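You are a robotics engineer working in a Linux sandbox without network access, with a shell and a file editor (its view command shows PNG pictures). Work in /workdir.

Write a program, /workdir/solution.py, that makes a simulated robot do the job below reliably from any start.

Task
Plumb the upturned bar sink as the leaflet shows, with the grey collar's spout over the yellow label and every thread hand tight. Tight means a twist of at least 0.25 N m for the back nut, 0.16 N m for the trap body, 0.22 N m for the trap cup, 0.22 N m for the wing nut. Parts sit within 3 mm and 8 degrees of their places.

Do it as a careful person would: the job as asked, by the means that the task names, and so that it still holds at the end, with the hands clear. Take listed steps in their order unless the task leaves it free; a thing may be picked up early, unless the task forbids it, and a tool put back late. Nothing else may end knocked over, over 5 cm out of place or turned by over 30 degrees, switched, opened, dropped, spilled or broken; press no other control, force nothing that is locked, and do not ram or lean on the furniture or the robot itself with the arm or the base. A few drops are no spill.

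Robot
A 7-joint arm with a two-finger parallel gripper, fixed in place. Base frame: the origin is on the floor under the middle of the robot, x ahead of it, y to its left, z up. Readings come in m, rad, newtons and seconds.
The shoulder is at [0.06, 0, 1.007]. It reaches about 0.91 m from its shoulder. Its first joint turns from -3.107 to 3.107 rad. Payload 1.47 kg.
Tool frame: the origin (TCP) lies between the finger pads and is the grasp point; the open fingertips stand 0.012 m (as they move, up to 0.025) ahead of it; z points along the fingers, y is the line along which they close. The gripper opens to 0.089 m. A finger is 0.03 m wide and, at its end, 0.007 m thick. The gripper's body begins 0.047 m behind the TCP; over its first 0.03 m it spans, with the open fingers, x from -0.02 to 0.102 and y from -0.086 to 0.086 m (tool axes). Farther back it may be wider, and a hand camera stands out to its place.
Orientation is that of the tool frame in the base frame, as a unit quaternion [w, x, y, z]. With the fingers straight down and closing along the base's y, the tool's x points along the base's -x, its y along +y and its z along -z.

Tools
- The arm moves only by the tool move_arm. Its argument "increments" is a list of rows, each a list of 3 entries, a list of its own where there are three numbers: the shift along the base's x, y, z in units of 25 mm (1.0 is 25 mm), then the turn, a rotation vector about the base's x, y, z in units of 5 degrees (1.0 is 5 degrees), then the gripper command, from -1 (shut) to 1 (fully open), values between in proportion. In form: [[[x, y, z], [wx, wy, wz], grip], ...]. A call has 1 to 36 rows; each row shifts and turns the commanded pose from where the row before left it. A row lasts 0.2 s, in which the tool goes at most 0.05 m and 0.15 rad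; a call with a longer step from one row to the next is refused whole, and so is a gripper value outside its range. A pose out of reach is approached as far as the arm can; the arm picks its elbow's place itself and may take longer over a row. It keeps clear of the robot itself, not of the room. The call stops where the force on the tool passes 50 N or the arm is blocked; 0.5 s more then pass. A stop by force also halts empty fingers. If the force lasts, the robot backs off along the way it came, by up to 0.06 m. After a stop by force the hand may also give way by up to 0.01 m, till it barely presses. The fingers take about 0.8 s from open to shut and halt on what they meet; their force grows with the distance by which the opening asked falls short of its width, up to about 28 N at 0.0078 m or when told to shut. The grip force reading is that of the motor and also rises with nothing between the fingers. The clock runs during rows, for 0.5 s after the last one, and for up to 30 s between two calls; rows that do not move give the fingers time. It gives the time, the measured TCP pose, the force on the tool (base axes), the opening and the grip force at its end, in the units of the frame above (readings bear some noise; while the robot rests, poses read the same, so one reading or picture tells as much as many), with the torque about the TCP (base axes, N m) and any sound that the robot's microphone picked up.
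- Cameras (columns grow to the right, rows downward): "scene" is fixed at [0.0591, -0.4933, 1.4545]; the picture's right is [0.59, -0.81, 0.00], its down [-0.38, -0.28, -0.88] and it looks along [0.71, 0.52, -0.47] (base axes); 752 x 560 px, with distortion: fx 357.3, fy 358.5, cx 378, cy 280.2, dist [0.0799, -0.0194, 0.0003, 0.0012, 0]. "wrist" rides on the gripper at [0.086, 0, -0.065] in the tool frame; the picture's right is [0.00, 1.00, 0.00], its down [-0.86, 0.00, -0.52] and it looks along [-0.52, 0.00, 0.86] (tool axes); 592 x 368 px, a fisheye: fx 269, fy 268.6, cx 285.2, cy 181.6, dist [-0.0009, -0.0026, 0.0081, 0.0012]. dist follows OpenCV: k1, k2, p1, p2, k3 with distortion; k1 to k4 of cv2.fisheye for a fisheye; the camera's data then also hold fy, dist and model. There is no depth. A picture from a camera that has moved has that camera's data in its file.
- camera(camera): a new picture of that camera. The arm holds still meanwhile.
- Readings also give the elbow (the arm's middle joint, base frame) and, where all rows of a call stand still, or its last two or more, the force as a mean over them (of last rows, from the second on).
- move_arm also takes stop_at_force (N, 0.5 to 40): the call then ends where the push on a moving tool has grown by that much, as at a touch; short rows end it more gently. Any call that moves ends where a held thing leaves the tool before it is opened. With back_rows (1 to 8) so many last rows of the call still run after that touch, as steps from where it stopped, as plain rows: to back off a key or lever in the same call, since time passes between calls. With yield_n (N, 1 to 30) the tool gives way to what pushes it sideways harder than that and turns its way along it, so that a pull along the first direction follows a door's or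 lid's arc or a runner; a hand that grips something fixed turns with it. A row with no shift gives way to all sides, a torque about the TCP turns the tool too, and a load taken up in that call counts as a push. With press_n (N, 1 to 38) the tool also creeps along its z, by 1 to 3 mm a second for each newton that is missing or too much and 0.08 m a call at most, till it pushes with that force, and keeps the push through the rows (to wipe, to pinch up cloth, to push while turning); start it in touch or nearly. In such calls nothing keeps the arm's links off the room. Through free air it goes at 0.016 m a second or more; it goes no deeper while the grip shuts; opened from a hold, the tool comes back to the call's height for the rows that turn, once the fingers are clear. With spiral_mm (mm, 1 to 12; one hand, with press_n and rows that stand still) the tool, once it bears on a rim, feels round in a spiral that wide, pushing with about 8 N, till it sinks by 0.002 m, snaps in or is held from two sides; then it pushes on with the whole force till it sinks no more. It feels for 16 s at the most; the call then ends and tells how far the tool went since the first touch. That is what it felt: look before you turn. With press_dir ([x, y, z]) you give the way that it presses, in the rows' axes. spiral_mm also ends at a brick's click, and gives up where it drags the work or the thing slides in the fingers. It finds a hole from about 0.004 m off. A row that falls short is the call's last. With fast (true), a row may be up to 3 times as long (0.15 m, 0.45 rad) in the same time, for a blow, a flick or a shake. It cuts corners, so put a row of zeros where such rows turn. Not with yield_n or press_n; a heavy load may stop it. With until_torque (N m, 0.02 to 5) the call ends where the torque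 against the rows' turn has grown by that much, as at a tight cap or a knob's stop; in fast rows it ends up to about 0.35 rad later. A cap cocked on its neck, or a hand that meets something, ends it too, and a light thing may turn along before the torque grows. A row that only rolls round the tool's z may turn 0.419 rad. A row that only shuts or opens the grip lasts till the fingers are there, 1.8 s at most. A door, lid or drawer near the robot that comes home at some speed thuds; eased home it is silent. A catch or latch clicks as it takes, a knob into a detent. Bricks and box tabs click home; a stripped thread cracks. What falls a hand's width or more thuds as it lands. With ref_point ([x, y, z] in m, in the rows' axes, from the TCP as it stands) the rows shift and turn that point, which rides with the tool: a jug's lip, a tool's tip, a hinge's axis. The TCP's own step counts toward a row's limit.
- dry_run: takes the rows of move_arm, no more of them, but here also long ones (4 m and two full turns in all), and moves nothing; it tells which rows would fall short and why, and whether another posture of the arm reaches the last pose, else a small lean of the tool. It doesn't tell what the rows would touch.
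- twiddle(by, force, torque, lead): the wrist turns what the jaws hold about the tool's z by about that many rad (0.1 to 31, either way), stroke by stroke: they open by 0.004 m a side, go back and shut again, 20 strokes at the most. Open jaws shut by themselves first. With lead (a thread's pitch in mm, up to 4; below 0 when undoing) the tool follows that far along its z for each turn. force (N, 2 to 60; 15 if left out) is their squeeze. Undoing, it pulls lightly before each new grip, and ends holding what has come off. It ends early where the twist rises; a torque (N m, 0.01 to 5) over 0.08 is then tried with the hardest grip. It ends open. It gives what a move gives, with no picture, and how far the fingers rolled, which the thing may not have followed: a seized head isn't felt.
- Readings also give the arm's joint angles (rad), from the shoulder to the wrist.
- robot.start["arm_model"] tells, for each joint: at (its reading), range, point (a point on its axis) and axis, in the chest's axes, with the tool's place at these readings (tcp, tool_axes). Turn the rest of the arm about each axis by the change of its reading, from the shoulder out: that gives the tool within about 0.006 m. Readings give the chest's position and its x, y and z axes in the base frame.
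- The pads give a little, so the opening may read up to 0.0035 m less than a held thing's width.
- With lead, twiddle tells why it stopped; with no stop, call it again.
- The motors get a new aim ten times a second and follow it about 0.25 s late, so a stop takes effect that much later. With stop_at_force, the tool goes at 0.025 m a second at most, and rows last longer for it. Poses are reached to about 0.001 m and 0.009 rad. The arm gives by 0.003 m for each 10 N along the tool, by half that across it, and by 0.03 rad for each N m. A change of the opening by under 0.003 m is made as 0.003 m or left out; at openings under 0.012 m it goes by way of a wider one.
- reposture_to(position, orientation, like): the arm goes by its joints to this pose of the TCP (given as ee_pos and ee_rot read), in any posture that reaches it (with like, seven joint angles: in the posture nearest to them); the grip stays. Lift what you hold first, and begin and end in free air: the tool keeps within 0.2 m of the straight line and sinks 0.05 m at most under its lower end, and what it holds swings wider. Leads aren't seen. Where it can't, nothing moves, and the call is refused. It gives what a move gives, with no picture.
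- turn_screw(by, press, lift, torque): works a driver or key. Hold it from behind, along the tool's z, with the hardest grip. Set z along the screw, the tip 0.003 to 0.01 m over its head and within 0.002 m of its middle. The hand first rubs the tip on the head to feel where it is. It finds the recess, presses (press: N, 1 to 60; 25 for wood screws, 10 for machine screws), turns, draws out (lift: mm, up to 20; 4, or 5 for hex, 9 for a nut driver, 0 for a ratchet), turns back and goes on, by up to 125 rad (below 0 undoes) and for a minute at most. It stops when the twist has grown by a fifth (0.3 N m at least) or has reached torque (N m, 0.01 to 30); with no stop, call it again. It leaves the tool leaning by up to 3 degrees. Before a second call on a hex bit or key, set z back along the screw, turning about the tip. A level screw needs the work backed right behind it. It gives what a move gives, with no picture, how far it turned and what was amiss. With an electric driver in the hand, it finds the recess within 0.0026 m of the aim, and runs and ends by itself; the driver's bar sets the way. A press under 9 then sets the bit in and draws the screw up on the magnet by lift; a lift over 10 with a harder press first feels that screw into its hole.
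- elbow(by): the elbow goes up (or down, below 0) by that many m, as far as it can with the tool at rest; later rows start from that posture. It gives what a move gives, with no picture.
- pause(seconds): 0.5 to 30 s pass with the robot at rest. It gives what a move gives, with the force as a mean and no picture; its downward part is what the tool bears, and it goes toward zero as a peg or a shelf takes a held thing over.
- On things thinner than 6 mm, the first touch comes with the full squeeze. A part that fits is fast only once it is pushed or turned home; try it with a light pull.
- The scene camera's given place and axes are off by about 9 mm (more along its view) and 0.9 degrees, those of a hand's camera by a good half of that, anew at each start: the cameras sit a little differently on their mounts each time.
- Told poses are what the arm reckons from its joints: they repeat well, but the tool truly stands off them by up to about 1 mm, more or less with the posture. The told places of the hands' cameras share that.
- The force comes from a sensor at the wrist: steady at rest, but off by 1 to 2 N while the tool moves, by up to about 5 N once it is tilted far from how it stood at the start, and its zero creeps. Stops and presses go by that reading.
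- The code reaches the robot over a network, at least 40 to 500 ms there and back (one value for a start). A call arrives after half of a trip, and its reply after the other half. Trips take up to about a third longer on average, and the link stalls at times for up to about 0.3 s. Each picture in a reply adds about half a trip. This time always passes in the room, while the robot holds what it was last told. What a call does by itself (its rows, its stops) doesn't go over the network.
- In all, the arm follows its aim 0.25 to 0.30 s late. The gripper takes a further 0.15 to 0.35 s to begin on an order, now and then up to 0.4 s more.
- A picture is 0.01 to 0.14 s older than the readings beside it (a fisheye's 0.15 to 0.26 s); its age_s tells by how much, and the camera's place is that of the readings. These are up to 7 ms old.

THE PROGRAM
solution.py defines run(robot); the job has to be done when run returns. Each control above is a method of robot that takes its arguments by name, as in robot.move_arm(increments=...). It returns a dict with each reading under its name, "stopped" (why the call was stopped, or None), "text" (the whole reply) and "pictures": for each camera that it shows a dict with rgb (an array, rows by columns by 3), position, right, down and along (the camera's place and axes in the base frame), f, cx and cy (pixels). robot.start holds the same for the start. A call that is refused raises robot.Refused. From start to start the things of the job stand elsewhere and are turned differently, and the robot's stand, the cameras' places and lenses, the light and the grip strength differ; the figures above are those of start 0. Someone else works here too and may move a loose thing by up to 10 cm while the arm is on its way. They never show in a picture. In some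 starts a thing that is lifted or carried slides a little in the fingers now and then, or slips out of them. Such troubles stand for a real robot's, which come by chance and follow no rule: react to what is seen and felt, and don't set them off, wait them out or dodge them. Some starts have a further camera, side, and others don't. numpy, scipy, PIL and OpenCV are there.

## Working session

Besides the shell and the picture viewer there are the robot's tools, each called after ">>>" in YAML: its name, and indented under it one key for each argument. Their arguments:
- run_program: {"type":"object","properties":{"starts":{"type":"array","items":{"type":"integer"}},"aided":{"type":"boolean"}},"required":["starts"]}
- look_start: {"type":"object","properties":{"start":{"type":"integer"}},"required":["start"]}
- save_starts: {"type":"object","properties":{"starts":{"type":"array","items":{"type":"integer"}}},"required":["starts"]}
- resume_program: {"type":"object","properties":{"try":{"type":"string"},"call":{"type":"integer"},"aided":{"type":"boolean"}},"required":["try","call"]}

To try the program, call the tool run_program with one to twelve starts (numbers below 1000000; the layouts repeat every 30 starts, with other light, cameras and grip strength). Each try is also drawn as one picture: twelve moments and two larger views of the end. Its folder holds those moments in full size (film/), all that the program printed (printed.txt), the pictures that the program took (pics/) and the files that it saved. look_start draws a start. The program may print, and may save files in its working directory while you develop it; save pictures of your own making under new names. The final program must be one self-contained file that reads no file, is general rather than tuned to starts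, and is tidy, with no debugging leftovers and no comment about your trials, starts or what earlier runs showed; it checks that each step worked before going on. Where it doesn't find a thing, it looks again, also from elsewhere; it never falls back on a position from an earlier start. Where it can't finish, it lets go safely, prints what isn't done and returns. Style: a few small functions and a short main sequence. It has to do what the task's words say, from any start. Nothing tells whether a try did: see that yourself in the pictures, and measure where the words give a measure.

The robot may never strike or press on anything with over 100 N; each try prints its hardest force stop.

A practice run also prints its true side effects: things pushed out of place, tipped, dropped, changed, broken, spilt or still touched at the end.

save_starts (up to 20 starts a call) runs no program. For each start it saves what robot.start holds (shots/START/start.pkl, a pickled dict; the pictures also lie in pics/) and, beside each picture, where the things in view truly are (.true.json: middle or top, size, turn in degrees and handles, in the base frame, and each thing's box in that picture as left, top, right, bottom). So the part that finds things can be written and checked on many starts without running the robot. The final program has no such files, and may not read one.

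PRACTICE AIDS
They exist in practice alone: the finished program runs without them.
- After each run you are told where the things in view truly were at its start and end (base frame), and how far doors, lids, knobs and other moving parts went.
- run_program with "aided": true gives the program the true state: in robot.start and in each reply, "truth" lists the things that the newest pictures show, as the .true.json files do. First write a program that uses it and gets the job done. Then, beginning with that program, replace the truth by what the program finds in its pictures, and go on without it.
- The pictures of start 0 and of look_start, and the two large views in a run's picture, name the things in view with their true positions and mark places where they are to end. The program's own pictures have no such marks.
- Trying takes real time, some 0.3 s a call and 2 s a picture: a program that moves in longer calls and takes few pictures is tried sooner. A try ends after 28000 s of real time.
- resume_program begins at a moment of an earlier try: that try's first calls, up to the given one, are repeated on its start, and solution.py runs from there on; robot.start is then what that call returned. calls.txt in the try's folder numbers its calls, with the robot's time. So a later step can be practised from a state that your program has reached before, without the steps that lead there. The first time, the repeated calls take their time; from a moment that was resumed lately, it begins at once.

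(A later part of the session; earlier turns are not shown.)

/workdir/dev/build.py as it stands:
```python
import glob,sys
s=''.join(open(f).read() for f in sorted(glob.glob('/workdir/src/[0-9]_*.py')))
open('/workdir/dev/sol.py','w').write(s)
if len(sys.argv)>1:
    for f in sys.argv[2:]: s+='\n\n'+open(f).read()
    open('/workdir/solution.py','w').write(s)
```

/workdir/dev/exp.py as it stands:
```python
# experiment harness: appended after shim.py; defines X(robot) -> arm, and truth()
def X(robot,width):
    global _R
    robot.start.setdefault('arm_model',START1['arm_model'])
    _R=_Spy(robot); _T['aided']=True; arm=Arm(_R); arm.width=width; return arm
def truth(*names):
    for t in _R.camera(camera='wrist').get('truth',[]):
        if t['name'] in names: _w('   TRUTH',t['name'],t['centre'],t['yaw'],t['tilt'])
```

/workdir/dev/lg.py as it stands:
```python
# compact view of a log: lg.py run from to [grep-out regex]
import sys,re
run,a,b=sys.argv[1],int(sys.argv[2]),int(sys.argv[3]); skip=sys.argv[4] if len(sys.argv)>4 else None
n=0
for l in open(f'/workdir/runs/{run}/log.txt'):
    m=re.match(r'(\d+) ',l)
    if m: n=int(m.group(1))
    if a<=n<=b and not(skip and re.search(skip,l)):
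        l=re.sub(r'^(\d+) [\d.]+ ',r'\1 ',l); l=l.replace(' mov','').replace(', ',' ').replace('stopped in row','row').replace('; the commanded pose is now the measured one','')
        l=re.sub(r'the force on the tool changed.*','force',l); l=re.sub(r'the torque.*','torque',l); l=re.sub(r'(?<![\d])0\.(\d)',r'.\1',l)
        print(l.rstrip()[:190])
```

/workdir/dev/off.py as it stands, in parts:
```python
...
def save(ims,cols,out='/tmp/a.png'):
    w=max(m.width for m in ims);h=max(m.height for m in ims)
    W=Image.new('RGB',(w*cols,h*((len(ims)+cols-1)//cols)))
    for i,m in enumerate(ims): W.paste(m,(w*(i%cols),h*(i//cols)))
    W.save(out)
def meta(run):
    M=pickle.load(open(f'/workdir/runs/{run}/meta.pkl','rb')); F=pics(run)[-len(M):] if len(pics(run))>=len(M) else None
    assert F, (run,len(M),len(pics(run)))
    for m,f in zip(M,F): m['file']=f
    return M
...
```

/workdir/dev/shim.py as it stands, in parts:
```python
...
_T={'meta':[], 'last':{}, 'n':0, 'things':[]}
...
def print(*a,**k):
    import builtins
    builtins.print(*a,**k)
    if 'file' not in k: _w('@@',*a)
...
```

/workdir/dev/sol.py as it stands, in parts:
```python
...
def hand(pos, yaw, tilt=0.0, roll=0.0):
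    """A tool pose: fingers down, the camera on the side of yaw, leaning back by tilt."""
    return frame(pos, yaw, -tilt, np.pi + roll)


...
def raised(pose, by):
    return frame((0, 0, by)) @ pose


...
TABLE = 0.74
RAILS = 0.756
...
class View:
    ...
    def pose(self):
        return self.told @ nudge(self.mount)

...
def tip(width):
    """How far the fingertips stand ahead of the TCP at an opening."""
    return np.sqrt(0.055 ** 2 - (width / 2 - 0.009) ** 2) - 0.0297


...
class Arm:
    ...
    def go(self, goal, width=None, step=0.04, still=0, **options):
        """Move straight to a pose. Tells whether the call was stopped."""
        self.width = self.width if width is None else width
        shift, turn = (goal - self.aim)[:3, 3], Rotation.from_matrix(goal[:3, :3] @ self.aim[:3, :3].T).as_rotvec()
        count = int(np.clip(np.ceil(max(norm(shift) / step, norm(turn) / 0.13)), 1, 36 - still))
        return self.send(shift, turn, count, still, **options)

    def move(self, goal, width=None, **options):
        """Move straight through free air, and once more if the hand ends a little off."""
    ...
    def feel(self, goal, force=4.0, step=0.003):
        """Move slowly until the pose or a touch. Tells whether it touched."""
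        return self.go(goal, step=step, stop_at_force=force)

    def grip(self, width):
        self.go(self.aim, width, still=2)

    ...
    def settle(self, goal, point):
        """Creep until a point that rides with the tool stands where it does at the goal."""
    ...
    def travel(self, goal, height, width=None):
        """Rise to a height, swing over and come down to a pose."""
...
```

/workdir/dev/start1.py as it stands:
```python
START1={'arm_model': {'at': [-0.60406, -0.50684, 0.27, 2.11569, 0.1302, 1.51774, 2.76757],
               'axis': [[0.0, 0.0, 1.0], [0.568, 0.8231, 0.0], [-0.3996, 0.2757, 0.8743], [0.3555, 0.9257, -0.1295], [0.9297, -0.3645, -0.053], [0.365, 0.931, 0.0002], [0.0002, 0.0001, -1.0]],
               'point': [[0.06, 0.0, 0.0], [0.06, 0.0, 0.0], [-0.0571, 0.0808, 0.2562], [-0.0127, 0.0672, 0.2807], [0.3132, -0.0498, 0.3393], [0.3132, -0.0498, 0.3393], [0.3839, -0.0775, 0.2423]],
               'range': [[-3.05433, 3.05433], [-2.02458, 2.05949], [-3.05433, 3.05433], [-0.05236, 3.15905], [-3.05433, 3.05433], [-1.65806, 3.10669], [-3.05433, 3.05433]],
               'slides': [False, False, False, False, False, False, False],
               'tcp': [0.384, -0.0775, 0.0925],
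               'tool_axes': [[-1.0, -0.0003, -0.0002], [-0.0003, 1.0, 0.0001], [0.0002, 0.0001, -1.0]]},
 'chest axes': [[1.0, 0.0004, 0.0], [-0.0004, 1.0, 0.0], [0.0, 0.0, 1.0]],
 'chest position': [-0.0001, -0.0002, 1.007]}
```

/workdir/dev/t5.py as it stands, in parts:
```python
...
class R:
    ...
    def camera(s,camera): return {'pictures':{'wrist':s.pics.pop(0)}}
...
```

View /tmp/a.png

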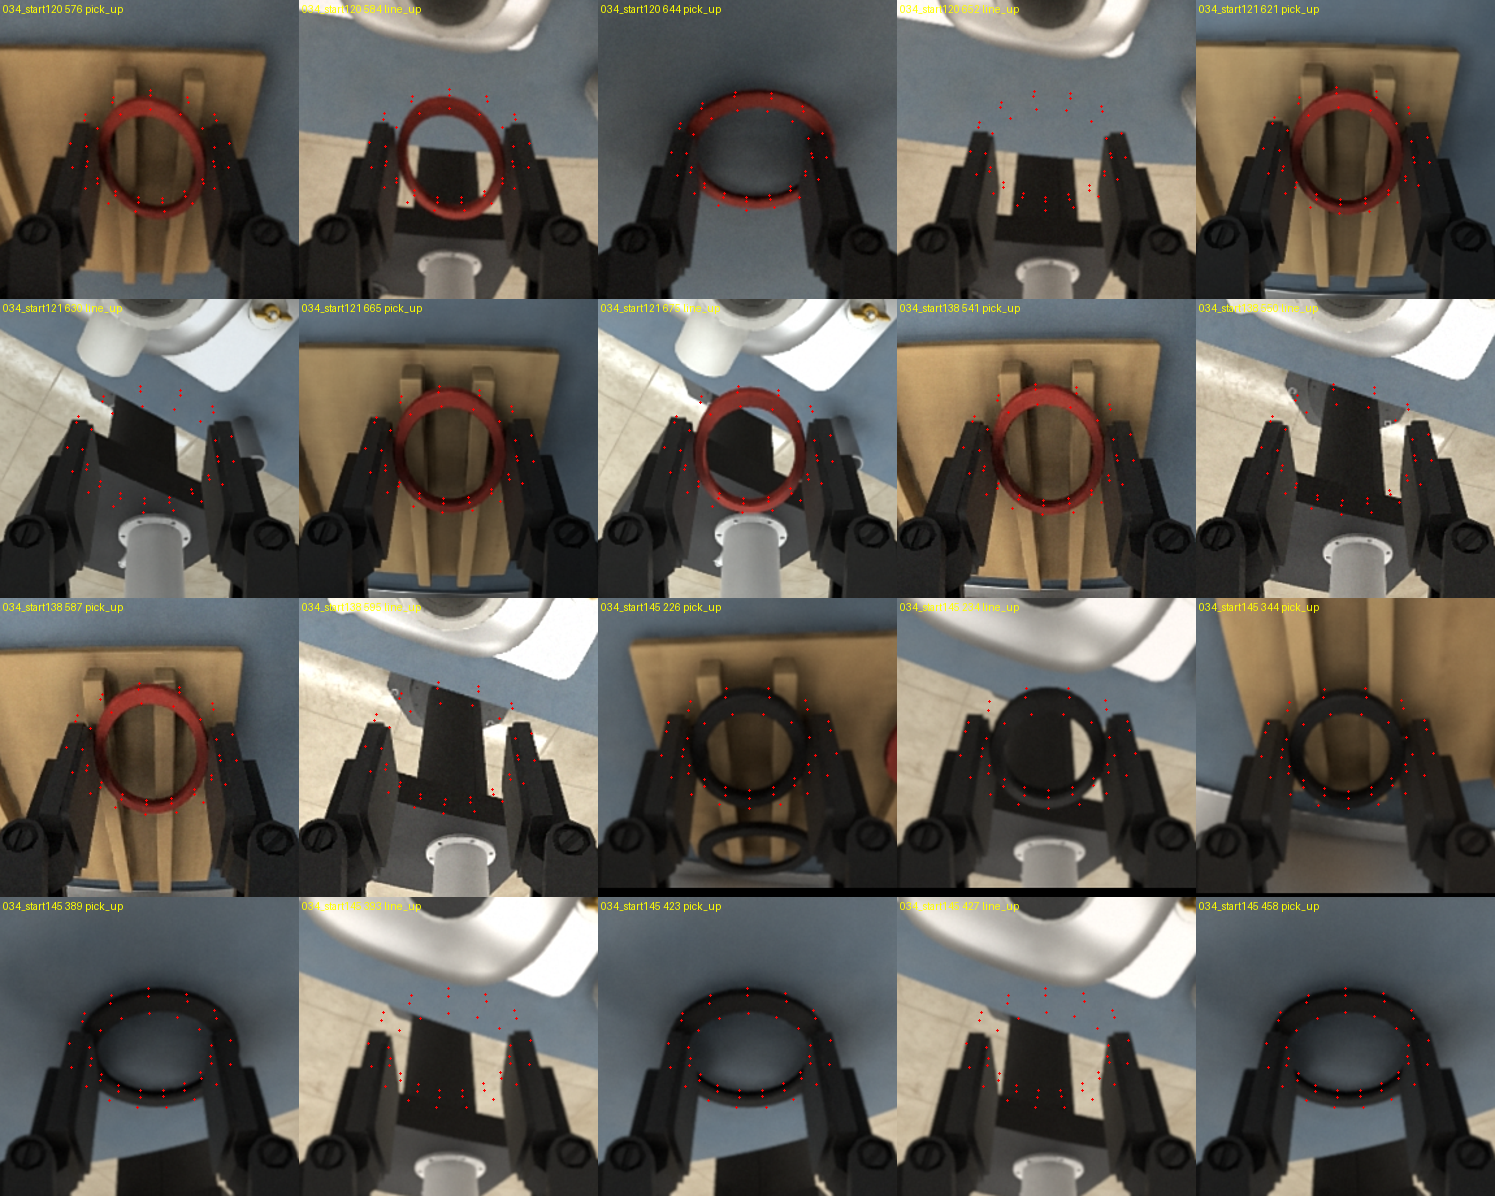

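```bash
cd /workdir && python3 dev/lg.py 034_start138 537 545; python3 dev/lg.py 034_start121 617 625;  python3 dev/lg.py 034_start121 662 668; python3 dev/lg.py 034_start145 340 347; python3 - <<'E'
import sys; sys.path.insert(0,'/workdir/dev')
from off import *
ims=[]
for r,ns in (('034_start138',(537,541,583,587)),('034_start121',(616,621,))):
    M=meta(r)
    for n in ns:
        m=min(M,key=lambda m:abs(m['n']-n)); print(r,m['n'],[t for t in m['truth'] if 'seal' in t['name']])
        ims.append(Image.open(m['file']).crop((150,40,430,330)).resize((560,580),Image.BICUBIC))
save(ims,3)
E
```

```text
537 pick_up>pick_up>hover camera
## locate red seal score=.49 share=.66 at [.575  .4375 .756 ] yaw .0 ERR [-1.  -.5  0. ] 90.0 tilt 0
538 pick_up>pick_up [.5753 .4374 .7961] y1.57 t0 j-.85 F[.4 .4 .3] T.0 o.068 g.2
539 pick_up>pick_up>feel [.5747 .4375 .7772] y1.57 t0 j-.85 F[.2 .0 .7] T.0 o.068 g.1
540 pick_up>pick_up>grip [.5748 .4375 .7776] y1.57 t0 j-.85 F[.7 .5 1.7] T.0 o.0384 g1.3
541 pick_up camera
## took red seal  at [.5748 .4375 .756 ] yaw .0 ERR [-1.2 -.5 -0. ] 90.0 tilt 0
542 line_up>travel [.5746 .4378 .8471] y1.57 t0 j-.84 F[.3 .1 .2] T.0 o.038 g.1
543 line_up>travel [.5745 .4377 .9167] y1.57 t0 j-.85 F[.7 .1 .0] T-.01 o.038 g.0
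544 line_up>travel [.5746 .438 .9879] y1.57 t0 j-.85 F[.3 .2 .7] T.0 o.038 g.1
545 line_up>travel [.5598 .4246 1.0173] y1.57 t0 j-.85 F[.4 .1 -.7] T.02 o.038 g.1
617 pick_up>pick_up>hover camera
## locate red seal score=.48 share=.67 at [.4773 .5349 .756 ] yaw .0 ERR [-.7 -.1  0. ] 91.0 tilt 0
618 pick_up>pick_up [.4775 .5351 .7973] y1.57 t0 j-.66 F[-.7 .0 -.1] T.0 o.068 g.2  stops so far: 1 the hardest at 50 N
619 pick_up>pick_up>feel [.4776 .5348 .7777] y1.57 t0 j-.66 F[-.6 .0 .0] T.0 o.068 g.1  stops so far: 1 the hardest at 50 N
620 pick_up>pick_up>grip [.4776 .5348 .7778] y1.57 t0 j-.66 F[-.2 .3 .6] T-.01 o.0392 g1.2  stops so far: 1 the hardest at 50 N
621 pick_up camera
## took red seal  at [.4775 .5349 .756 ] yaw -.0 ERR [-1.5 -.1 -0. ] 92.0 tilt 0
622 line_up>travel [.4769 .5343 .8465] y1.57 t0 j-.65 F[-.3 -.3 -1.0] T-.01 o.0381 g.1  stops so far: 1 the hardest at 50 N
623 line_up>travel [.4772 .5345 .9178] y1.57 t0 j-.65 F[-.6 .3 -.3] T-.01 o.0381 g.0  stops so far: 1 the hardest at 50 N
624 line_up>travel [.4706 .5273 .9871] y1.57 t0 j-.65 F[-.4 .0 -.6] T-.01 o.0381 g.0  stops so far: 1 the hardest at 50 N
625 line_up>travel [.4645 .5192 1.0192] y1.57 t0 j-.65 F[-.4 .4 -.9] T.0 o.0381 g.0  stops so far: 1 the hardest at 50 N
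662 pick_up>pick_up>settle [.4788 .5361 .7952] y1.57 t0 j-.67 F[-.5 .1 .2] T-.01 o.068 g.1  stops so far: 1 the hardest at 50 N
663 pick_up>pick_up>feel [.4787 .5361 .7765] y1.57 t0 j-.67 F[-.5 .2 .2] T-.02 o.068 g.1  stops so far: 1 the hardest at 50 N
664 pick_up>pick_up>grip [.4786 .5362 .7768] y1.57 t0 j-.67 F[-.7 .5 .9] T.0 o.0383 g.8  stops so far: 1 the hardest at 50 N
665 pick_up camera
## took red seal  at [.4787 .5362 .756 ] yaw .0 ERR [-1.3  .2 -0. ] 91.0 tilt 0
666 line_up>travel [.4785 .5359 .846] y1.57 t0 j-.66 F[-.4 -.3 -.1] T-.02 o.0383 g1.0  stops so far: 1 the hardest at 50 N
667 line_up>travel [.479 .5358 .9168] y1.57 t0 j-.66 F[-.2 -.2 .7] T-.02 o.0383 g.7  stops so far: 1 the hardest at 50 N
668 line_up>travel [.4722 .5283 .9863] y1.57 t0 j-.66 F[-.8 -.1 .3] T-.01 o.0383 g1.3  stops so far: 1 the hardest at 50 N
340 pick_up>pick_up>settle [.5446 .4079 .7966] y1.87 t0 j-1.15 F[-.4 -.2 -.2] T.01 o.0679 g.1
341 pick_up>pick_up>settle [.5446 .4078 .7968] y1.87 t0 j-1.15 F[-.4 -.1 -.2] T.02 o.0679 g.1
342 pick_up>pick_up>feel [.5439 .4075 .7768] y1.87 t0 j-1.14 F[-.5 .0 -.2] T.02 o.0679 g.2
343 pick_up>pick_up>grip [.544 .4079 .7778] y1.87 t0 j-1.14 F[-.1 .3 2.2] T.0 o.0388 g2.6
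344 pick_up camera
## took upper black gasket  at [.5441 .4075 .756 ] yaw -.0 ERR [ .1 -.5  .5] 70.0 tilt 0
345 line_up>travel [.5446 .4074 .8462] y1.87 t0 j-1.16 F[-.4 -.1 -.4] T.01 o.0388 g2.1 STOP row 2: the held thing left the tool
@@ upper black gasket: the hand did not get through (row 2: the held thing left the tool)
346 recover>set_aside>travel [.5445 .4077 .9169] y1.87 t0 j-1.16 F[-.5 .1 -.2] T.02 o.0388 g2.2
347 recover>set_aside>travel [.5444 .4075 .9606] y1.87 t0 j-1.16 F[-.4 .0 -.5] T.01 o.0388 g2.4
034_start138 537 [{'name': 'red seal', 'centre': [0.576, 0.438, 0.758], 'size': [0.058, 0.058, 0.004], 'yaw': -90.0, 'tilt': 0, 'foot_top_z': [0.756, 0.76]}, {'name': 'seal rest', 'centre': [0.538, 0.4, 0.748], 'size': [0.15, 0.15, 0.016], 'yaw': -90.0, 'tilt': 0, 'foot_top_z': [0.74, 0.756]}]
034_start138 541 [{'name': 'red seal', 'centre': [0.576, 0.438, 0.758], 'size': [0.058, 0.058, 0.004], 'yaw': -90.0, 'tilt': 0, 'foot_top_z': [0.756, 0.76]}, {'name': 'seal rest', 'centre': [0.538, 0.4, 0.748], 'size': [0.15, 0.15, 0.016], 'yaw': -90.0, 'tilt': 0, 'foot_top_z': [0.74, 0.756]}]
034_start138 579 [{'name': 'red seal', 'centre': [0.583, 0.441, 0.758], 'size': [0.058, 0.058, 0.004], 'yaw': -90.0, 'tilt': 0, 'foot_top_z': [0.756, 0.76]}, {'name': 'seal rest', 'centre': [0.538, 0.4, 0.748], 'size': [0.15, 0.15, 0.016], 'yaw': -90.0, 'tilt': 0, 'foot_top_z': [0.74, 0.756]}]
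034_start138 587 [{'name': 'red seal', 'centre': [0.583, 0.441, 0.758], 'size': [0.058, 0.058, 0.004], 'yaw': -90.0, 'tilt': 0, 'foot_top_z': [0.756, 0.76]}, {'name': 'seal rest', 'centre': [0.538, 0.4, 0.748], 'size': [0.15, 0.15, 0.016], 'yaw': -90.0, 'tilt': 0, 'foot_top_z': [0.74, 0.756]}]
034_start121 617 [{'name': 'red seal', 'centre': [0.478, 0.535, 0.758], 'size': [0.058, 0.058, 0.004], 'yaw': -91.0, 'tilt': 0, 'foot_top_z': [0.756, 0.76]}, {'name': 'seal rest', 'centre': [0.439, 0.498, 0.748], 'size': [0.15, 0.15, 0.016], 'yaw': -91.0, 'tilt': 0, 'foot_top_z': [0.74, 0.756]}]
034_start121 621 [{'name': 'red seal', 'centre': [0.479, 0.535, 0.758], 'size': [0.058, 0.058, 0.004], 'yaw': -92.0, 'tilt': 0, 'foot_top_z': [0.756, 0.76]}, {'name': 'seal rest', 'centre': [0.439, 0.498, 0.748], 'size': [0.15, 0.15, 0.016], 'yaw': -91.0, 'tilt': 0, 'foot_top_z': [0.74, 0.756]}]
```

View /tmp/a.png

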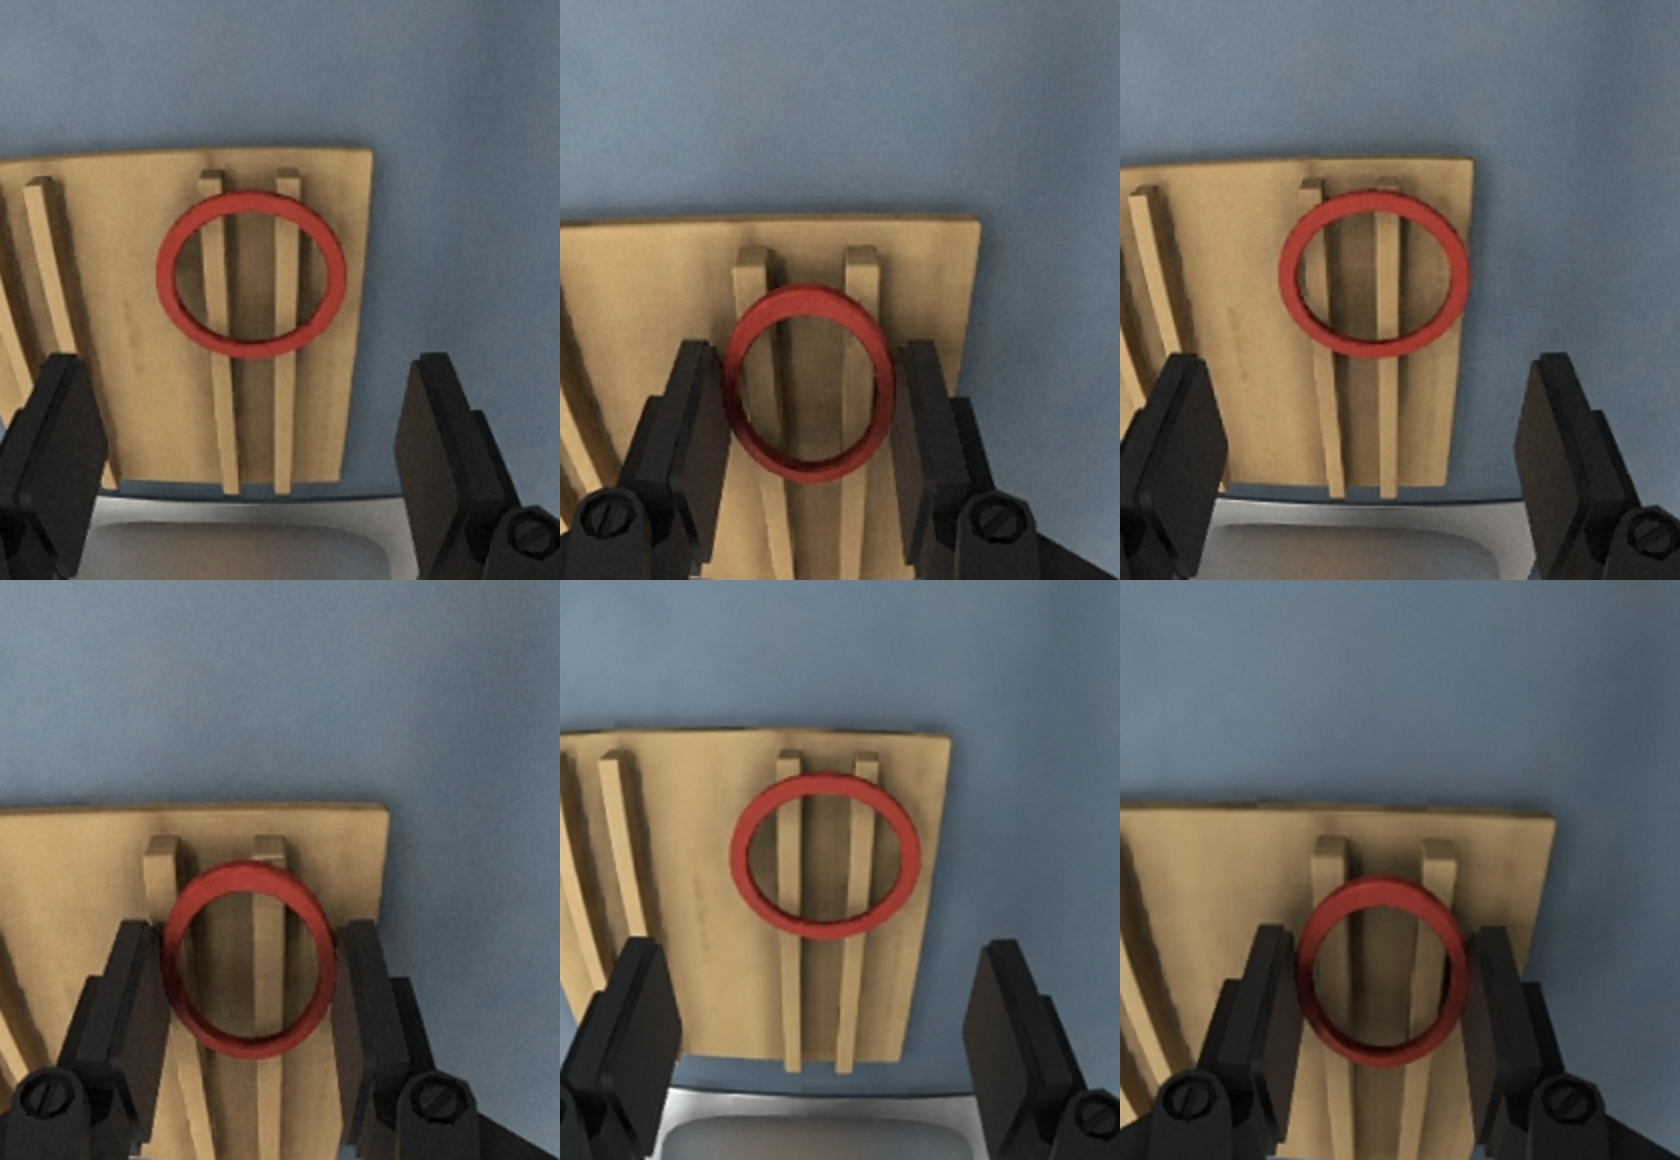

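```bash
cd /workdir && cat > /tmp/e.py <<'E'
def run(robot):
    arm=X(robot,0.068)
    def tr(name,near):
        c=[t for t in _R.camera(camera='wrist').get('truth',[]) if t['name']==name]
        return min(c,key=lambda t:norm(np.array(t['centre'][:2])-near)) if c else None
    def at(xy,z,w): return hand((*xy,z+tip(w)),1.57)
    def close(xy,z,w0,w1):
        gs=[]
        for w in np.linspace(w0,w1,int(np.ceil(abs(w1-w0)/0.0051))+1)[1:]:
            arm.go(at(xy,z,w),w,still=2); gs.append(_T['last']['grip_force'])
        return gs
    def trial(name,xy,ground,depth,w,to,ground2):
        arm.travel(at(xy,0.82,0.068),0.86,0.068); t=tr(name,xy); xy=np.array(t['centre'][:2])
        arm.move(at(xy,ground+0.012,0.068)); arm.settle(arm.aim,(0,0,0)); arm.feel(at(xy,ground+depth,0.068),3)
        gs=close(xy,ground+depth,0.068,w); F=_T['last']['wrist_force']
        arm.travel(hand((0.5,-0.05,1.0),0),1.0); g=_T['last']['grip_force']; t=tr(name,arm.pose[:2,3])
        rel=t and np.round(1000*(np.array(t['centre'])-arm.pose[:3,3]+(0,0,tip(w)+depth)),1)
        print(name,ground,depth,w,'g',gs,F,'carried g',g,'rel',rel,t and t['tilt'])
        arm.travel(at(to,ground2+depth+0.01,w),1.0); arm.move(at(to,ground2+depth+0.0005,w),step=0.004); close(to,ground2+depth+0.0005,w,0.068)
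        arm.move(at(to,0.82,0.068))
    for name,xy,free in (('red seal',(0.576,0.438),(0.45,-0.2)),('black gasket',(0.5,0.438),(0.55,-0.25))):
        try:
            for depth,w in ((-0.005,0.048),(-0.005,0.052),(-0.005,0.043)): trial(name,xy,RAILS,depth,w,xy,RAILS)
            trial(name,xy,RAILS,-0.005,0.048,free,TABLE+0.006)
            for depth,w in ((0.0003,0.048),(0.001,0.048),(0.0003,0.043)): trial(name,free,TABLE,depth,w,free,TABLE)
        except Exception as e: print('X',repr(e)); arm.aim=arm.pose
E
python3 dev/build.py x dev/shim.py dev/start1.py dev/exp.py /tmp/e.py
```

```text
(no output)
```

>>> resume_program:
  try: "runs/032_start108"
  call: 2
  aided: true

```text
start 108: the program ran to its end; ended at 318 s after 244 calls; force stops 0; side effects: none; picture: runs/035_start108/film.png
truly, at the start (base frame, m): bar sink middle [0.561, 0.159, 0.818], turned -90.0 degrees; black gasket middle [0.5, 0.438, 0.758], turned -90.0 degrees; overflow collar middle [0.664, 0.488, 0.749], turned -102.0 degrees; black gasket middle [0.5, 0.362, 0.758], turned -90.0 degrees; dip tube middle [0.813, -0.215, 0.777], turned 74.0 degrees; red seal middle [0.576, 0.438, 0.758], turned -90.0 degrees; blue washer middle [0.576, 0.362, 0.758], turned -90.0 degrees; clamp disc middle [0.752, 0.096, 0.744], turned -160.0 degrees; back nut middle [0.812, 0.415, 0.746], turned -77.0 degrees; trap body middle [0.589, -0.072, 0.765], turned -125.0 degrees; trap cup middle [0.678, -0.276, 0.768], turned 18.0 degrees; wing nut middle [0.763, -0.125, 0.75], turned -83.0 degrees
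truly, at the end (base frame, m): bar sink middle [0.561, 0.159, 0.818], turned -90.0 degrees; black gasket middle [0.589, -0.262, 0.742], turned -106.0 degrees; overflow collar middle [0.664, 0.488, 0.749], turned -102.0 degrees; black gasket middle [0.5, 0.363, 0.758], turned -90.0 degrees; dip tube middle [0.813, -0.215, 0.777], turned 74.0 degrees; red seal middle [0.577, 0.437, 0.758], turned -95.0 degrees; blue washer middle [0.576, 0.363, 0.758], turned -90.0 degrees; clamp disc middle [0.752, 0.096, 0.744], turned -160.0 degrees; back nut middle [0.812, 0.415, 0.746], turned -77.0 degrees; trap body middle [0.589, -0.072, 0.765], turned -125.0 degrees; trap cup middle [0.678, -0.276, 0.768], turned 18.0 degrees; wing nut middle [0.763, -0.125, 0.75], turned -83.0 degrees
red seal 0.756 -0.005 0.048 g [0.1, 0.1, 0.2, 0.6] [-0.2, 0.1, -0.2] carried g 0.1 rel [  74.2  488.9 -223.8] 0
X Trouble('the hand did not get through (None)')
black gasket 0.756 -0.005 0.048 g [0.1, 0.0, 0.4, 0.7] [0.4, 0.0, 0.2] carried g 1.2 rel [ 0.2 -0.4  2.5] 0
black gasket 0.756 -0.005 0.052 g [0.0, 0.1, 0.7, 0.8] [0.1, 0.0, 0.7] carried g 0.2 rel [  -0.7  413.  -224.2] 0
black gasket 0.756 -0.005 0.043 g [0.0, 0.0, 0.5, 0.5, 1.4] [0.1, 0.4, 0.9] carried g 1.4 rel [0.2 0.3 3. ] 0
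black gasket 0.756 -0.005 0.048 g [0.1, 0.2, 0.2, 1.0] [-0.1, 0.3, 0.8] carried g 0.6 rel [0.6 0.1 2.1] 0
black gasket 0.74 0.0003 0.048 g [0.1, 0.7, 1.0, 1.2] [0.1, -0.1, -0.1] carried g 0.1 rel [  40.1 -202.  -234.6] 0
black gasket 0.74 0.001 0.048 g [0.1, 0.2, 1.0, 0.8] [0.0, -0.2, 0.4] carried g 0.0 rel [  41.  -201.7 -233.7] 0
black gasket 0.74 0.0003 0.043 g [0.1, 0.4, 0.7, 0.9, 1.2] [-0.1, 0.1, 0.0] carried g 0.0 rel [  88.3 -212.1 -233.3] 180
```

```bash
cd /workdir && cat > /tmp/e.py <<'E'
def run(robot):
    arm=X(robot,0.022)
    def tr(name,near):
        c=[t for t in _R.camera(camera='wrist').get('truth',[]) if t['name']==name]
        return min(c,key=lambda t:norm(np.array(t['centre'][:2])-near)) if c else None
    def at(xy,z,w,side): return hand((xy[0]+side,xy[1],z+tip(w)),1.57)
    def trial(name,xy,ground,depth,side,to,ground2,w=0.0):
        arm.travel(at(xy,0.82,0.006,0),0.86,0.022); t=tr(name,xy); xy=np.array(t['centre'][:2])
        arm.move(at(xy,ground+0.012,0.006,side)); arm.settle(arm.aim,(0,0,0)); arm.feel(at(xy,ground-0.003,0.006,side),3); z=arm.pose[2,3]-tip(0.022); F=_T['last']['wrist_force']
        arm.move(raised(arm.pose,depth),step=0.002); arm.grip(w); g0=_T['last']['grip_force'],arm.opening,round(arm.pose[2,3]-tip(0.006),4)
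        t=tr(name,xy)
        arm.travel(hand((0.5,-0.05,0.9),0),1.0); g=_T['last']['grip_force']; t=tr(name,arm.pose[:2,3])
        rel=t and np.round(1000*(np.array(t['centre'])-arm.pose[:3,3]+(0,0,tip(0.006))),1)
        print(name,ground,depth,side,'touch',round(z,4),F,'g',g0,'carried g',g,arm.opening,'rel',rel,t and (t['tilt'],t['size']))
        _R.camera(camera='scene')
        arm.travel(at(to,ground2+0.02,0.006,side),1.0); arm.feel(at(to,ground2+0.001,0.006,side),3); arm.grip(0.022)
        arm.move(at(to,0.82,0.006,side))
    for name,xy,free,side in (('red seal',(0.576,0.438),(0.45,-0.2),0.024),('black gasket',(0.5,0.438),(0.55,-0.25),-0.0235)):
        try:
            trial(name,xy,RAILS,0.0015,side,free,TABLE)
            trial(name,free,TABLE,0.0015,side,free,TABLE)
            trial(name,free,TABLE,0.0025,-side,free,TABLE)
        except Exception as e: print('X',repr(e)); arm.aim=arm.pose
E
python3 dev/build.py x dev/shim.py dev/start1.py dev/exp.py /tmp/e.py
```

```text
(no output)
```

>>> resume_program:
  try: "runs/032_start108"
  call: 2
  aided: true

```text
start 108: the program ran to its end; ended at 107 s after 84 calls; force stops 1, the hardest at 158 N; side effects: none; picture: runs/036_start108/film.png
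truly, at the start (base frame, m): bar sink middle [0.561, 0.159, 0.818], turned -90.0 degrees; black gasket middle [0.5, 0.438, 0.758], turned -90.0 degrees; overflow collar middle [0.664, 0.488, 0.749], turned -102.0 degrees; black gasket middle [0.5, 0.362, 0.758], turned -90.0 degrees; dip tube middle [0.813, -0.215, 0.777], turned 74.0 degrees; red seal middle [0.576, 0.438, 0.758], turned -90.0 degrees; blue washer middle [0.576, 0.362, 0.758], turned -90.0 degrees; clamp disc middle [0.752, 0.096, 0.744], turned -160.0 degrees; back nut middle [0.812, 0.415, 0.746], turned -77.0 degrees; trap body middle [0.589, -0.072, 0.765], turned -125.0 degrees; trap cup middle [0.678, -0.276, 0.768], turned 18.0 degrees; wing nut middle [0.763, -0.125, 0.75], turned -83.0 degrees
truly, at the end (base frame, m): bar sink middle [0.56, 0.179, 0.818], turned -90.0 degrees; black gasket middle [0.5, 0.444, 0.758], turned -91.0 degrees; overflow collar middle [0.664, 0.488, 0.749], turned -102.0 degrees; black gasket middle [0.5, 0.368, 0.758], turned -91.0 degrees; dip tube middle [0.813, -0.215, 0.777], turned 74.0 degrees; red seal middle [0.454, -0.198, 0.742], turned -89.0 degrees; blue washer middle [0.576, 0.368, 0.758], turned -91.0 degrees; clamp disc middle [0.752, 0.096, 0.744], turned -160.0 degrees; back nut middle [0.812, 0.415, 0.746], turned -77.0 degrees; trap body middle [0.589, -0.072, 0.765], turned -125.0 degrees; trap cup middle [0.678, -0.276, 0.768], turned 18.0 degrees; wing nut middle [0.763, -0.125, 0.75], turned -83.0 degrees; seal rest middle [0.538, 0.409, 0.748], turned -90.0 degrees; waste leaflet middle [0.908, 0.06, 0.873], turned -86.0 degrees
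red seal 0.756 0.0015 0.024 touch 0.7563 [-0.4, -0.3, 0.8] g (28.0, 0.0108, np.float64(0.7576)) carried g 28.2 0.0108 rel [-0.2 24.2  0.8] (0, [0.058, 0.058, 0.004])
red seal 0.74 0.0015 0.024 touch 0.7404 [-0.4, 0.2, 1.0] g (28.1, 0.0103, np.float64(0.7419)) carried g 27.7 0.0103 rel [ 0. 24. -0.] (1, [0.058, 0.058, 0.004])
red seal 0.74 0.0025 -0.024 touch 0.7403 [-0.2, 0.2, 0.7] g (22.8, 0.0, np.float64(0.7435)) carried g 22.5 0.0 rel [ -48.1 -148.3 -133. ] (0, [0.058, 0.058, 0.004])
X Trouble('a move was stopped (the force on the tool passed its limit at 158 N (the readings are from after the stop); the commanded pose is now the measured one)')
```

```bash
cd /workdir && echo 121; grep -n -B3 -A1 'REFUSED' runs/034_start121/log.txt | head -12 | sed 's/, /,/g' | cut -c1-200; grep -B3 -A2 'passed its limit' runs/034_start121/log.txt | sed 's/, /,/g'| cut -c1-260; echo 145; grep -B9 '@@ overflow' runs/034_start145/log.txt | sed 's/, /,/g'| cut -c1-170; echo 132;  grep -B3 '@@ clamp' runs/034_start132/log.txt | sed 's/, /,/g'| cut -c1-230; grep -E '^## (fitted|survey trap body|locate trap|took trap)' runs/034_start132/log.txt | cut -c1-170;  echo 124; grep -B5 '@@ trap body: the hand did' runs/034_start124/log.txt | sed 's/, /,/g'| cut -c1-230; grep -E '^## (survey trap body|locate trap|took trap)' runs/034_start124/log.txt | cut -c1-170
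```

```text
121
587-493 736.9 set_aside>travel mov [0.6307,-0.0603,1.0127] y0.95 t0 j-1.06 F[0.0,0.2,-1.2] T-0.01 o0.044 g20.4  stops so far: 1,the hardest at 50 N
588-494 737.7 set_aside>travel mov [0.6306,-0.0601,1.0128] y0.95 t0 j-1.06 F[-0.6,0.2,-0.9] T-0.02 o0.044 g21.1  stops so far: 1,the hardest at 50 N
589-495 738.6 set_aside>travel mov [0.6167,-0.0586,1.0122] y0.95 t0 j-1.06 F[-0.5,0.3,-0.8] T-0.02 o0.044 g20.5  stops so far: 1,the hardest at 50 N
590:REFUSED set_aside>travel reposture_to it found no way there; nothing moved
591-@@ trap body: a move was refused (it found no way there; nothing moved)
--
593-497 740.4 recover>set_aside>travel mov [0.63,-0.0594,1.0132] y0.95 t0 j-1.06 F[-0.7,0.0,-0.7] T-0.04 o0.044 g20.4  stops so far: 1,the hardest at 50 N
594-498 741.3 recover>set_aside>travel mov [0.6298,-0.0593,1.013] y0.95 t0 j-1.06 F[-0.6,0.1,-0.8] T-0.02 o0.044 g21.0  stops so far: 1,the hardest at 50 N
595-499 742.1 recover>set_aside>travel mov [0.6171,-0.0588,1.0127] y0.95 t0 j-1.06 F[-0.6,0.3,-1.1] T-0.02 o0.044 g21.0  stops so far: 1,the hardest at 50 N
596:REFUSED recover>set_aside>travel reposture_to it found no way there; nothing moved
597-@@ trap body: a move was refused (it found no way there; nothing moved)
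--
## plan overflow collar share=0.58 shift=[ 0.21 -0.2   0.  ] at [0.4723 0.2227 0.9418] yaw 90.5 ERR [-0.9  0.7 -0.2] -0.5 tilt 0
315 466.6 line_up mov [0.4725,0.2728,0.9465] y1.57 t0 j-0.96 F[-0.3,0.1,-0.5] T-0.02 o0.0559 g21.8 
316 467.7 line_up mov [0.4729,0.2727,0.9289] y1.57 t0 j-0.95 F[-0.4,0.4,-0.3] T-0.02 o0.0559 g22.5 
317 475.1 lower>feel mov [0.4723,0.2727,0.8706] y1.57 t0 j-0.92 F[-0.3,0.3,-0.5] T-0.02 o0.0559 g21.9 STOP stopped in row 31: the force on the tool passed its limit at 50 N (the readings are from after the stop); the  stops so far: 1,the hardest at 50 N
318 476.7 let_go>grip mov [0.4726,0.273,0.8708] y1.57 t0 j-0.92 F[-0.2,0.2,-0.1] T-0.02 o0.0713 g0.0  stops so far: 1,the hardest at 50 N
319 478.1 aim_spout>travel mov [0.4728,0.2734,0.9609] y1.57 t0 j-0.96 F[-0.2,0.2,-0.2] T-0.02 o0.0713 g0.1  stops so far: 1,the hardest at 50 N
145
269 431.4 set_aside>travel mov [0.7639,0.2308,0.9062] y0.75 t9 j-0.45 F[-0.3,0.0,-0.1] T0.01 o0.0549 g25.0 
270 432.6 set_aside>travel mov [0.7446,0.2244,0.9611] y0.75 t9 j-0.45 F[-0.3,-0.2,-0.2] T0.03 o0.0549 g24.6 
271 434.4 set_aside>travel mov [0.621,0.1841,0.9616] y0.75 t10 j-0.49 F[-0.4,0.1,0.1] T0.01 o0.0549 g24.7 
272 437.1 set_aside>travel rep [0.5702,-0.2109,0.9614] y-1.44 t0 j1.04 F[-0.4,0.1,-0.4] T0.02 o0.0542 g24.1 
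273 438.0 set_aside>travel mov [0.57,-0.2099,0.9612] y-1.44 t0 j1.04 F[-0.3,0.1,-0.3] T0.01 o0.0542 g23.7 
274 439.3 set_aside>travel rep [0.5694,-0.2074,0.9612] y-1.44 t10 j1.19 F[-0.5,0.0,-0.1] T0.03 o0.0542 g23.9 
275 441.1 set_aside>travel mov [0.5697,-0.2068,0.7999] y-1.44 t10 j1.28 F[-0.3,0.0,-0.3] T0.03 o0.0542 g23.7 
276 442.1 set_aside>travel mov [0.5695,-0.2065,0.7997] y-1.44 t10 j1.29 F[-0.3,0.1,-0.3] T0.02 o0.0542 g24.4 
277 443.5 set_aside>feel mov [0.5699,-0.2065,0.7864] y-1.44 t10 j1.29 F[-0.2,0.0,-0.1] T0.02 o0.0448 g0.1 STOP stopped in row 5: the held thing left the tool; the command
@@ overflow collar: it slipped out of the fingers
132
84 pick_up camera
## took clamp disc  at [0.6497 0.1277 0.74  ] yaw -0.0 ERR [-0.3 -0.3 -0.5] 113.0 tilt 0
85 106.2 line_up>travel mov [0.6493,0.1282,0.936] y0.21 t0 j0.01 F[-0.1,0.0,0.1] T0.02 o0.0332 g0.1 STOP stopped in row 5: the held thing left the tool; the commanded pose is now the measured one
@@ clamp disc: the hand did not get through (stopped in row 5: the held thing left the tool; the commanded pose is now the measured one)
## survey trap body score=0.66 at [ 0.48  -0.033  0.768] yaw 17.2 ERR [-0.8  0.9  3. ] -1.8 tilt 90
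## fitted blue washer  bar sink [0.477, 0.195, 0.818] -90.0 0 | blue washer [0.477, 0.085, 0.746] 80.0 0 t=91.0 n=73
## survey trap body score=1.03 at [ 0.48  -0.033  0.768] yaw 17.2 ERR [-0.8  0.9  3. ] -1.8 tilt 90
## fitted clamp disc  bar sink [0.477, 0.195, 0.818] -90.0 0 | clamp disc [0.477, 0.085, 0.752] 144.0 0 t=173.3 n=136
## fitted wing nut  bar sink [0.477, 0.195, 0.818] -90.0 0 | wing nut [0.477, 0.085, 0.767] 108.0 0 t=392.1 n=278
## survey trap body score=1.09 at [ 0.48  -0.033  0.768] yaw 17.2 ERR [-0.8  0.9  3. ] -1.8 tilt 90
## fitted lower black gasket  bar sink [0.467, 0.277, 0.818] -87.0 0 | black gasket [0.471, 0.541, 0.758] -86.0 0 | black gasket [0.464, 0.311, 0.842] -149.0 0 t=485.7 n=
## fitted overflow collar  bar sink [0.467, 0.277, 0.818] -87.0 0 | overflow collar [0.464, 0.326, 0.854] -86.0 0 t=525.7 n=378
## fitted upper black gasket  bar sink [0.467, 0.277, 0.818] -87.0 0 | black gasket [0.466, 0.312, 0.865] -146.0 0 | black gasket [0.465, 0.311, 0.842] -149.0 0 t=594.2 n
## fitted back nut  bar sink [0.467, 0.277, 0.818] -86.0 0 | back nut [0.464, 0.312, 0.874] 93.0 0 t=709.1 n=505
## locate trap body score=0.55 share=0.46 at [ 0.4803 -0.0337  0.768 ] yaw 18.6 ERR [-0.5  0.2  3. ] -0.4 tilt 90
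## took trap body  at [ 0.4803 -0.0335  0.768 ] yaw 18.6 ERR [-0.5  1.1  3. ] -1.4 tilt 90
## locate trap body score=0.36 share=0.36 at [ 0.6119 -0.1209  0.74  ] yaw -129.5 ERR [ 31.9 -16.7   1. ] 169.5 tilt 39
## locate trap body score=0.33 share=0.22 at [ 0.5883 -0.1568  0.74  ] yaw -114.6 ERR [ -0.1 -43.8 -25. ] -41.6 tilt 90
## survey trap body score=0.44 at [ 0.57  -0.177  0.74 ] yaw -148.0 ERR [-18.5 -64.1 -25. ] -75.0 tilt 90
## locate trap body score=0.44 share=0.27 at [ 0.5771 -0.1683  0.74  ] yaw 100.5 ERR [-11.4 -55.4 -25. ] 173.5 tilt 90
## survey trap body score=0.49 at [ 0.573 -0.171  0.74 ] yaw -148.0 ERR [-15.5 -58.1 -25. ] -75.0 tilt 90
## locate trap body score=0.45 share=0.25 at [ 0.5778 -0.1671  0.74  ] yaw 100.0 ERR [-10.7 -54.2 -25. ] 173.0 tilt 90
## survey trap body score=0.44 at [ 0.987 -0.429  0.74 ] yaw -79.3 ERR [ 398.5 -316.1  -25. ] -6.3 tilt 90
124
503 706.9 pick_up>pick_up>feel mov [0.4847,-0.0727,0.7801] y-1.63 t0 j1.44 F[0.3,-0.3,0.5] T0.01 o0.0604 g0.1 
504 708.6 pick_up>pick_up>grip mov [0.4847,-0.0727,0.7803] y-1.63 t0 j1.44 F[-0.1,-0.5,0.7] T0.02 o0.0441 g23.6 
505 pick_up camera
## took trap body  at [0.4891 0.0031 0.768 ] yaw -93.3 ERR [-0.8  0.   3. ] -0.3 tilt 90
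506 710.2 set_aside>travel mov [0.4843,-0.0731,0.9401] y-1.63 t0 j1.46 F[0.2,0.0,0.3] T0.0 o0.0346 g0.1 STOP stopped in row 5: the held thing left the tool; the commanded pose is now the measured one
@@ trap body: the hand did not get through (stopped in row 5: the held thing left the tool; the commanded pose is now the measured one)
## survey trap body score=0.58 at [0.486 0.006 0.768] yaw -90.7 ERR [-3.3  3.6  3. ] 1.3 tilt 90
## locate trap body score=0.56 share=0.57 at [0.489  0.0031 0.768 ] yaw -93.3 ERR [-0.3  0.7  3. ] -1.3 tilt 90
## took trap body  at [0.4891 0.0031 0.768 ] yaw -93.3 ERR [-0.8  0.   3. ] -0.3 tilt 90
## survey trap body score=0.44 at [ 0.99  -0.429  0.74 ] yaw -79.3 ERR [ 511.8 -373.7  -25. ] 20.7 tilt 90
## survey trap body score=0.57 at [ 0.981 -0.429  0.74 ] yaw -79.3 ERR [ 502.8 -373.7  -25. ] 20.7 tilt 90
## survey trap body score=0.74 at [ 0.99  -0.429  0.74 ] yaw -79.3 ERR [ 511.8 -373.7  -25. ] 20.7 tilt 90
```

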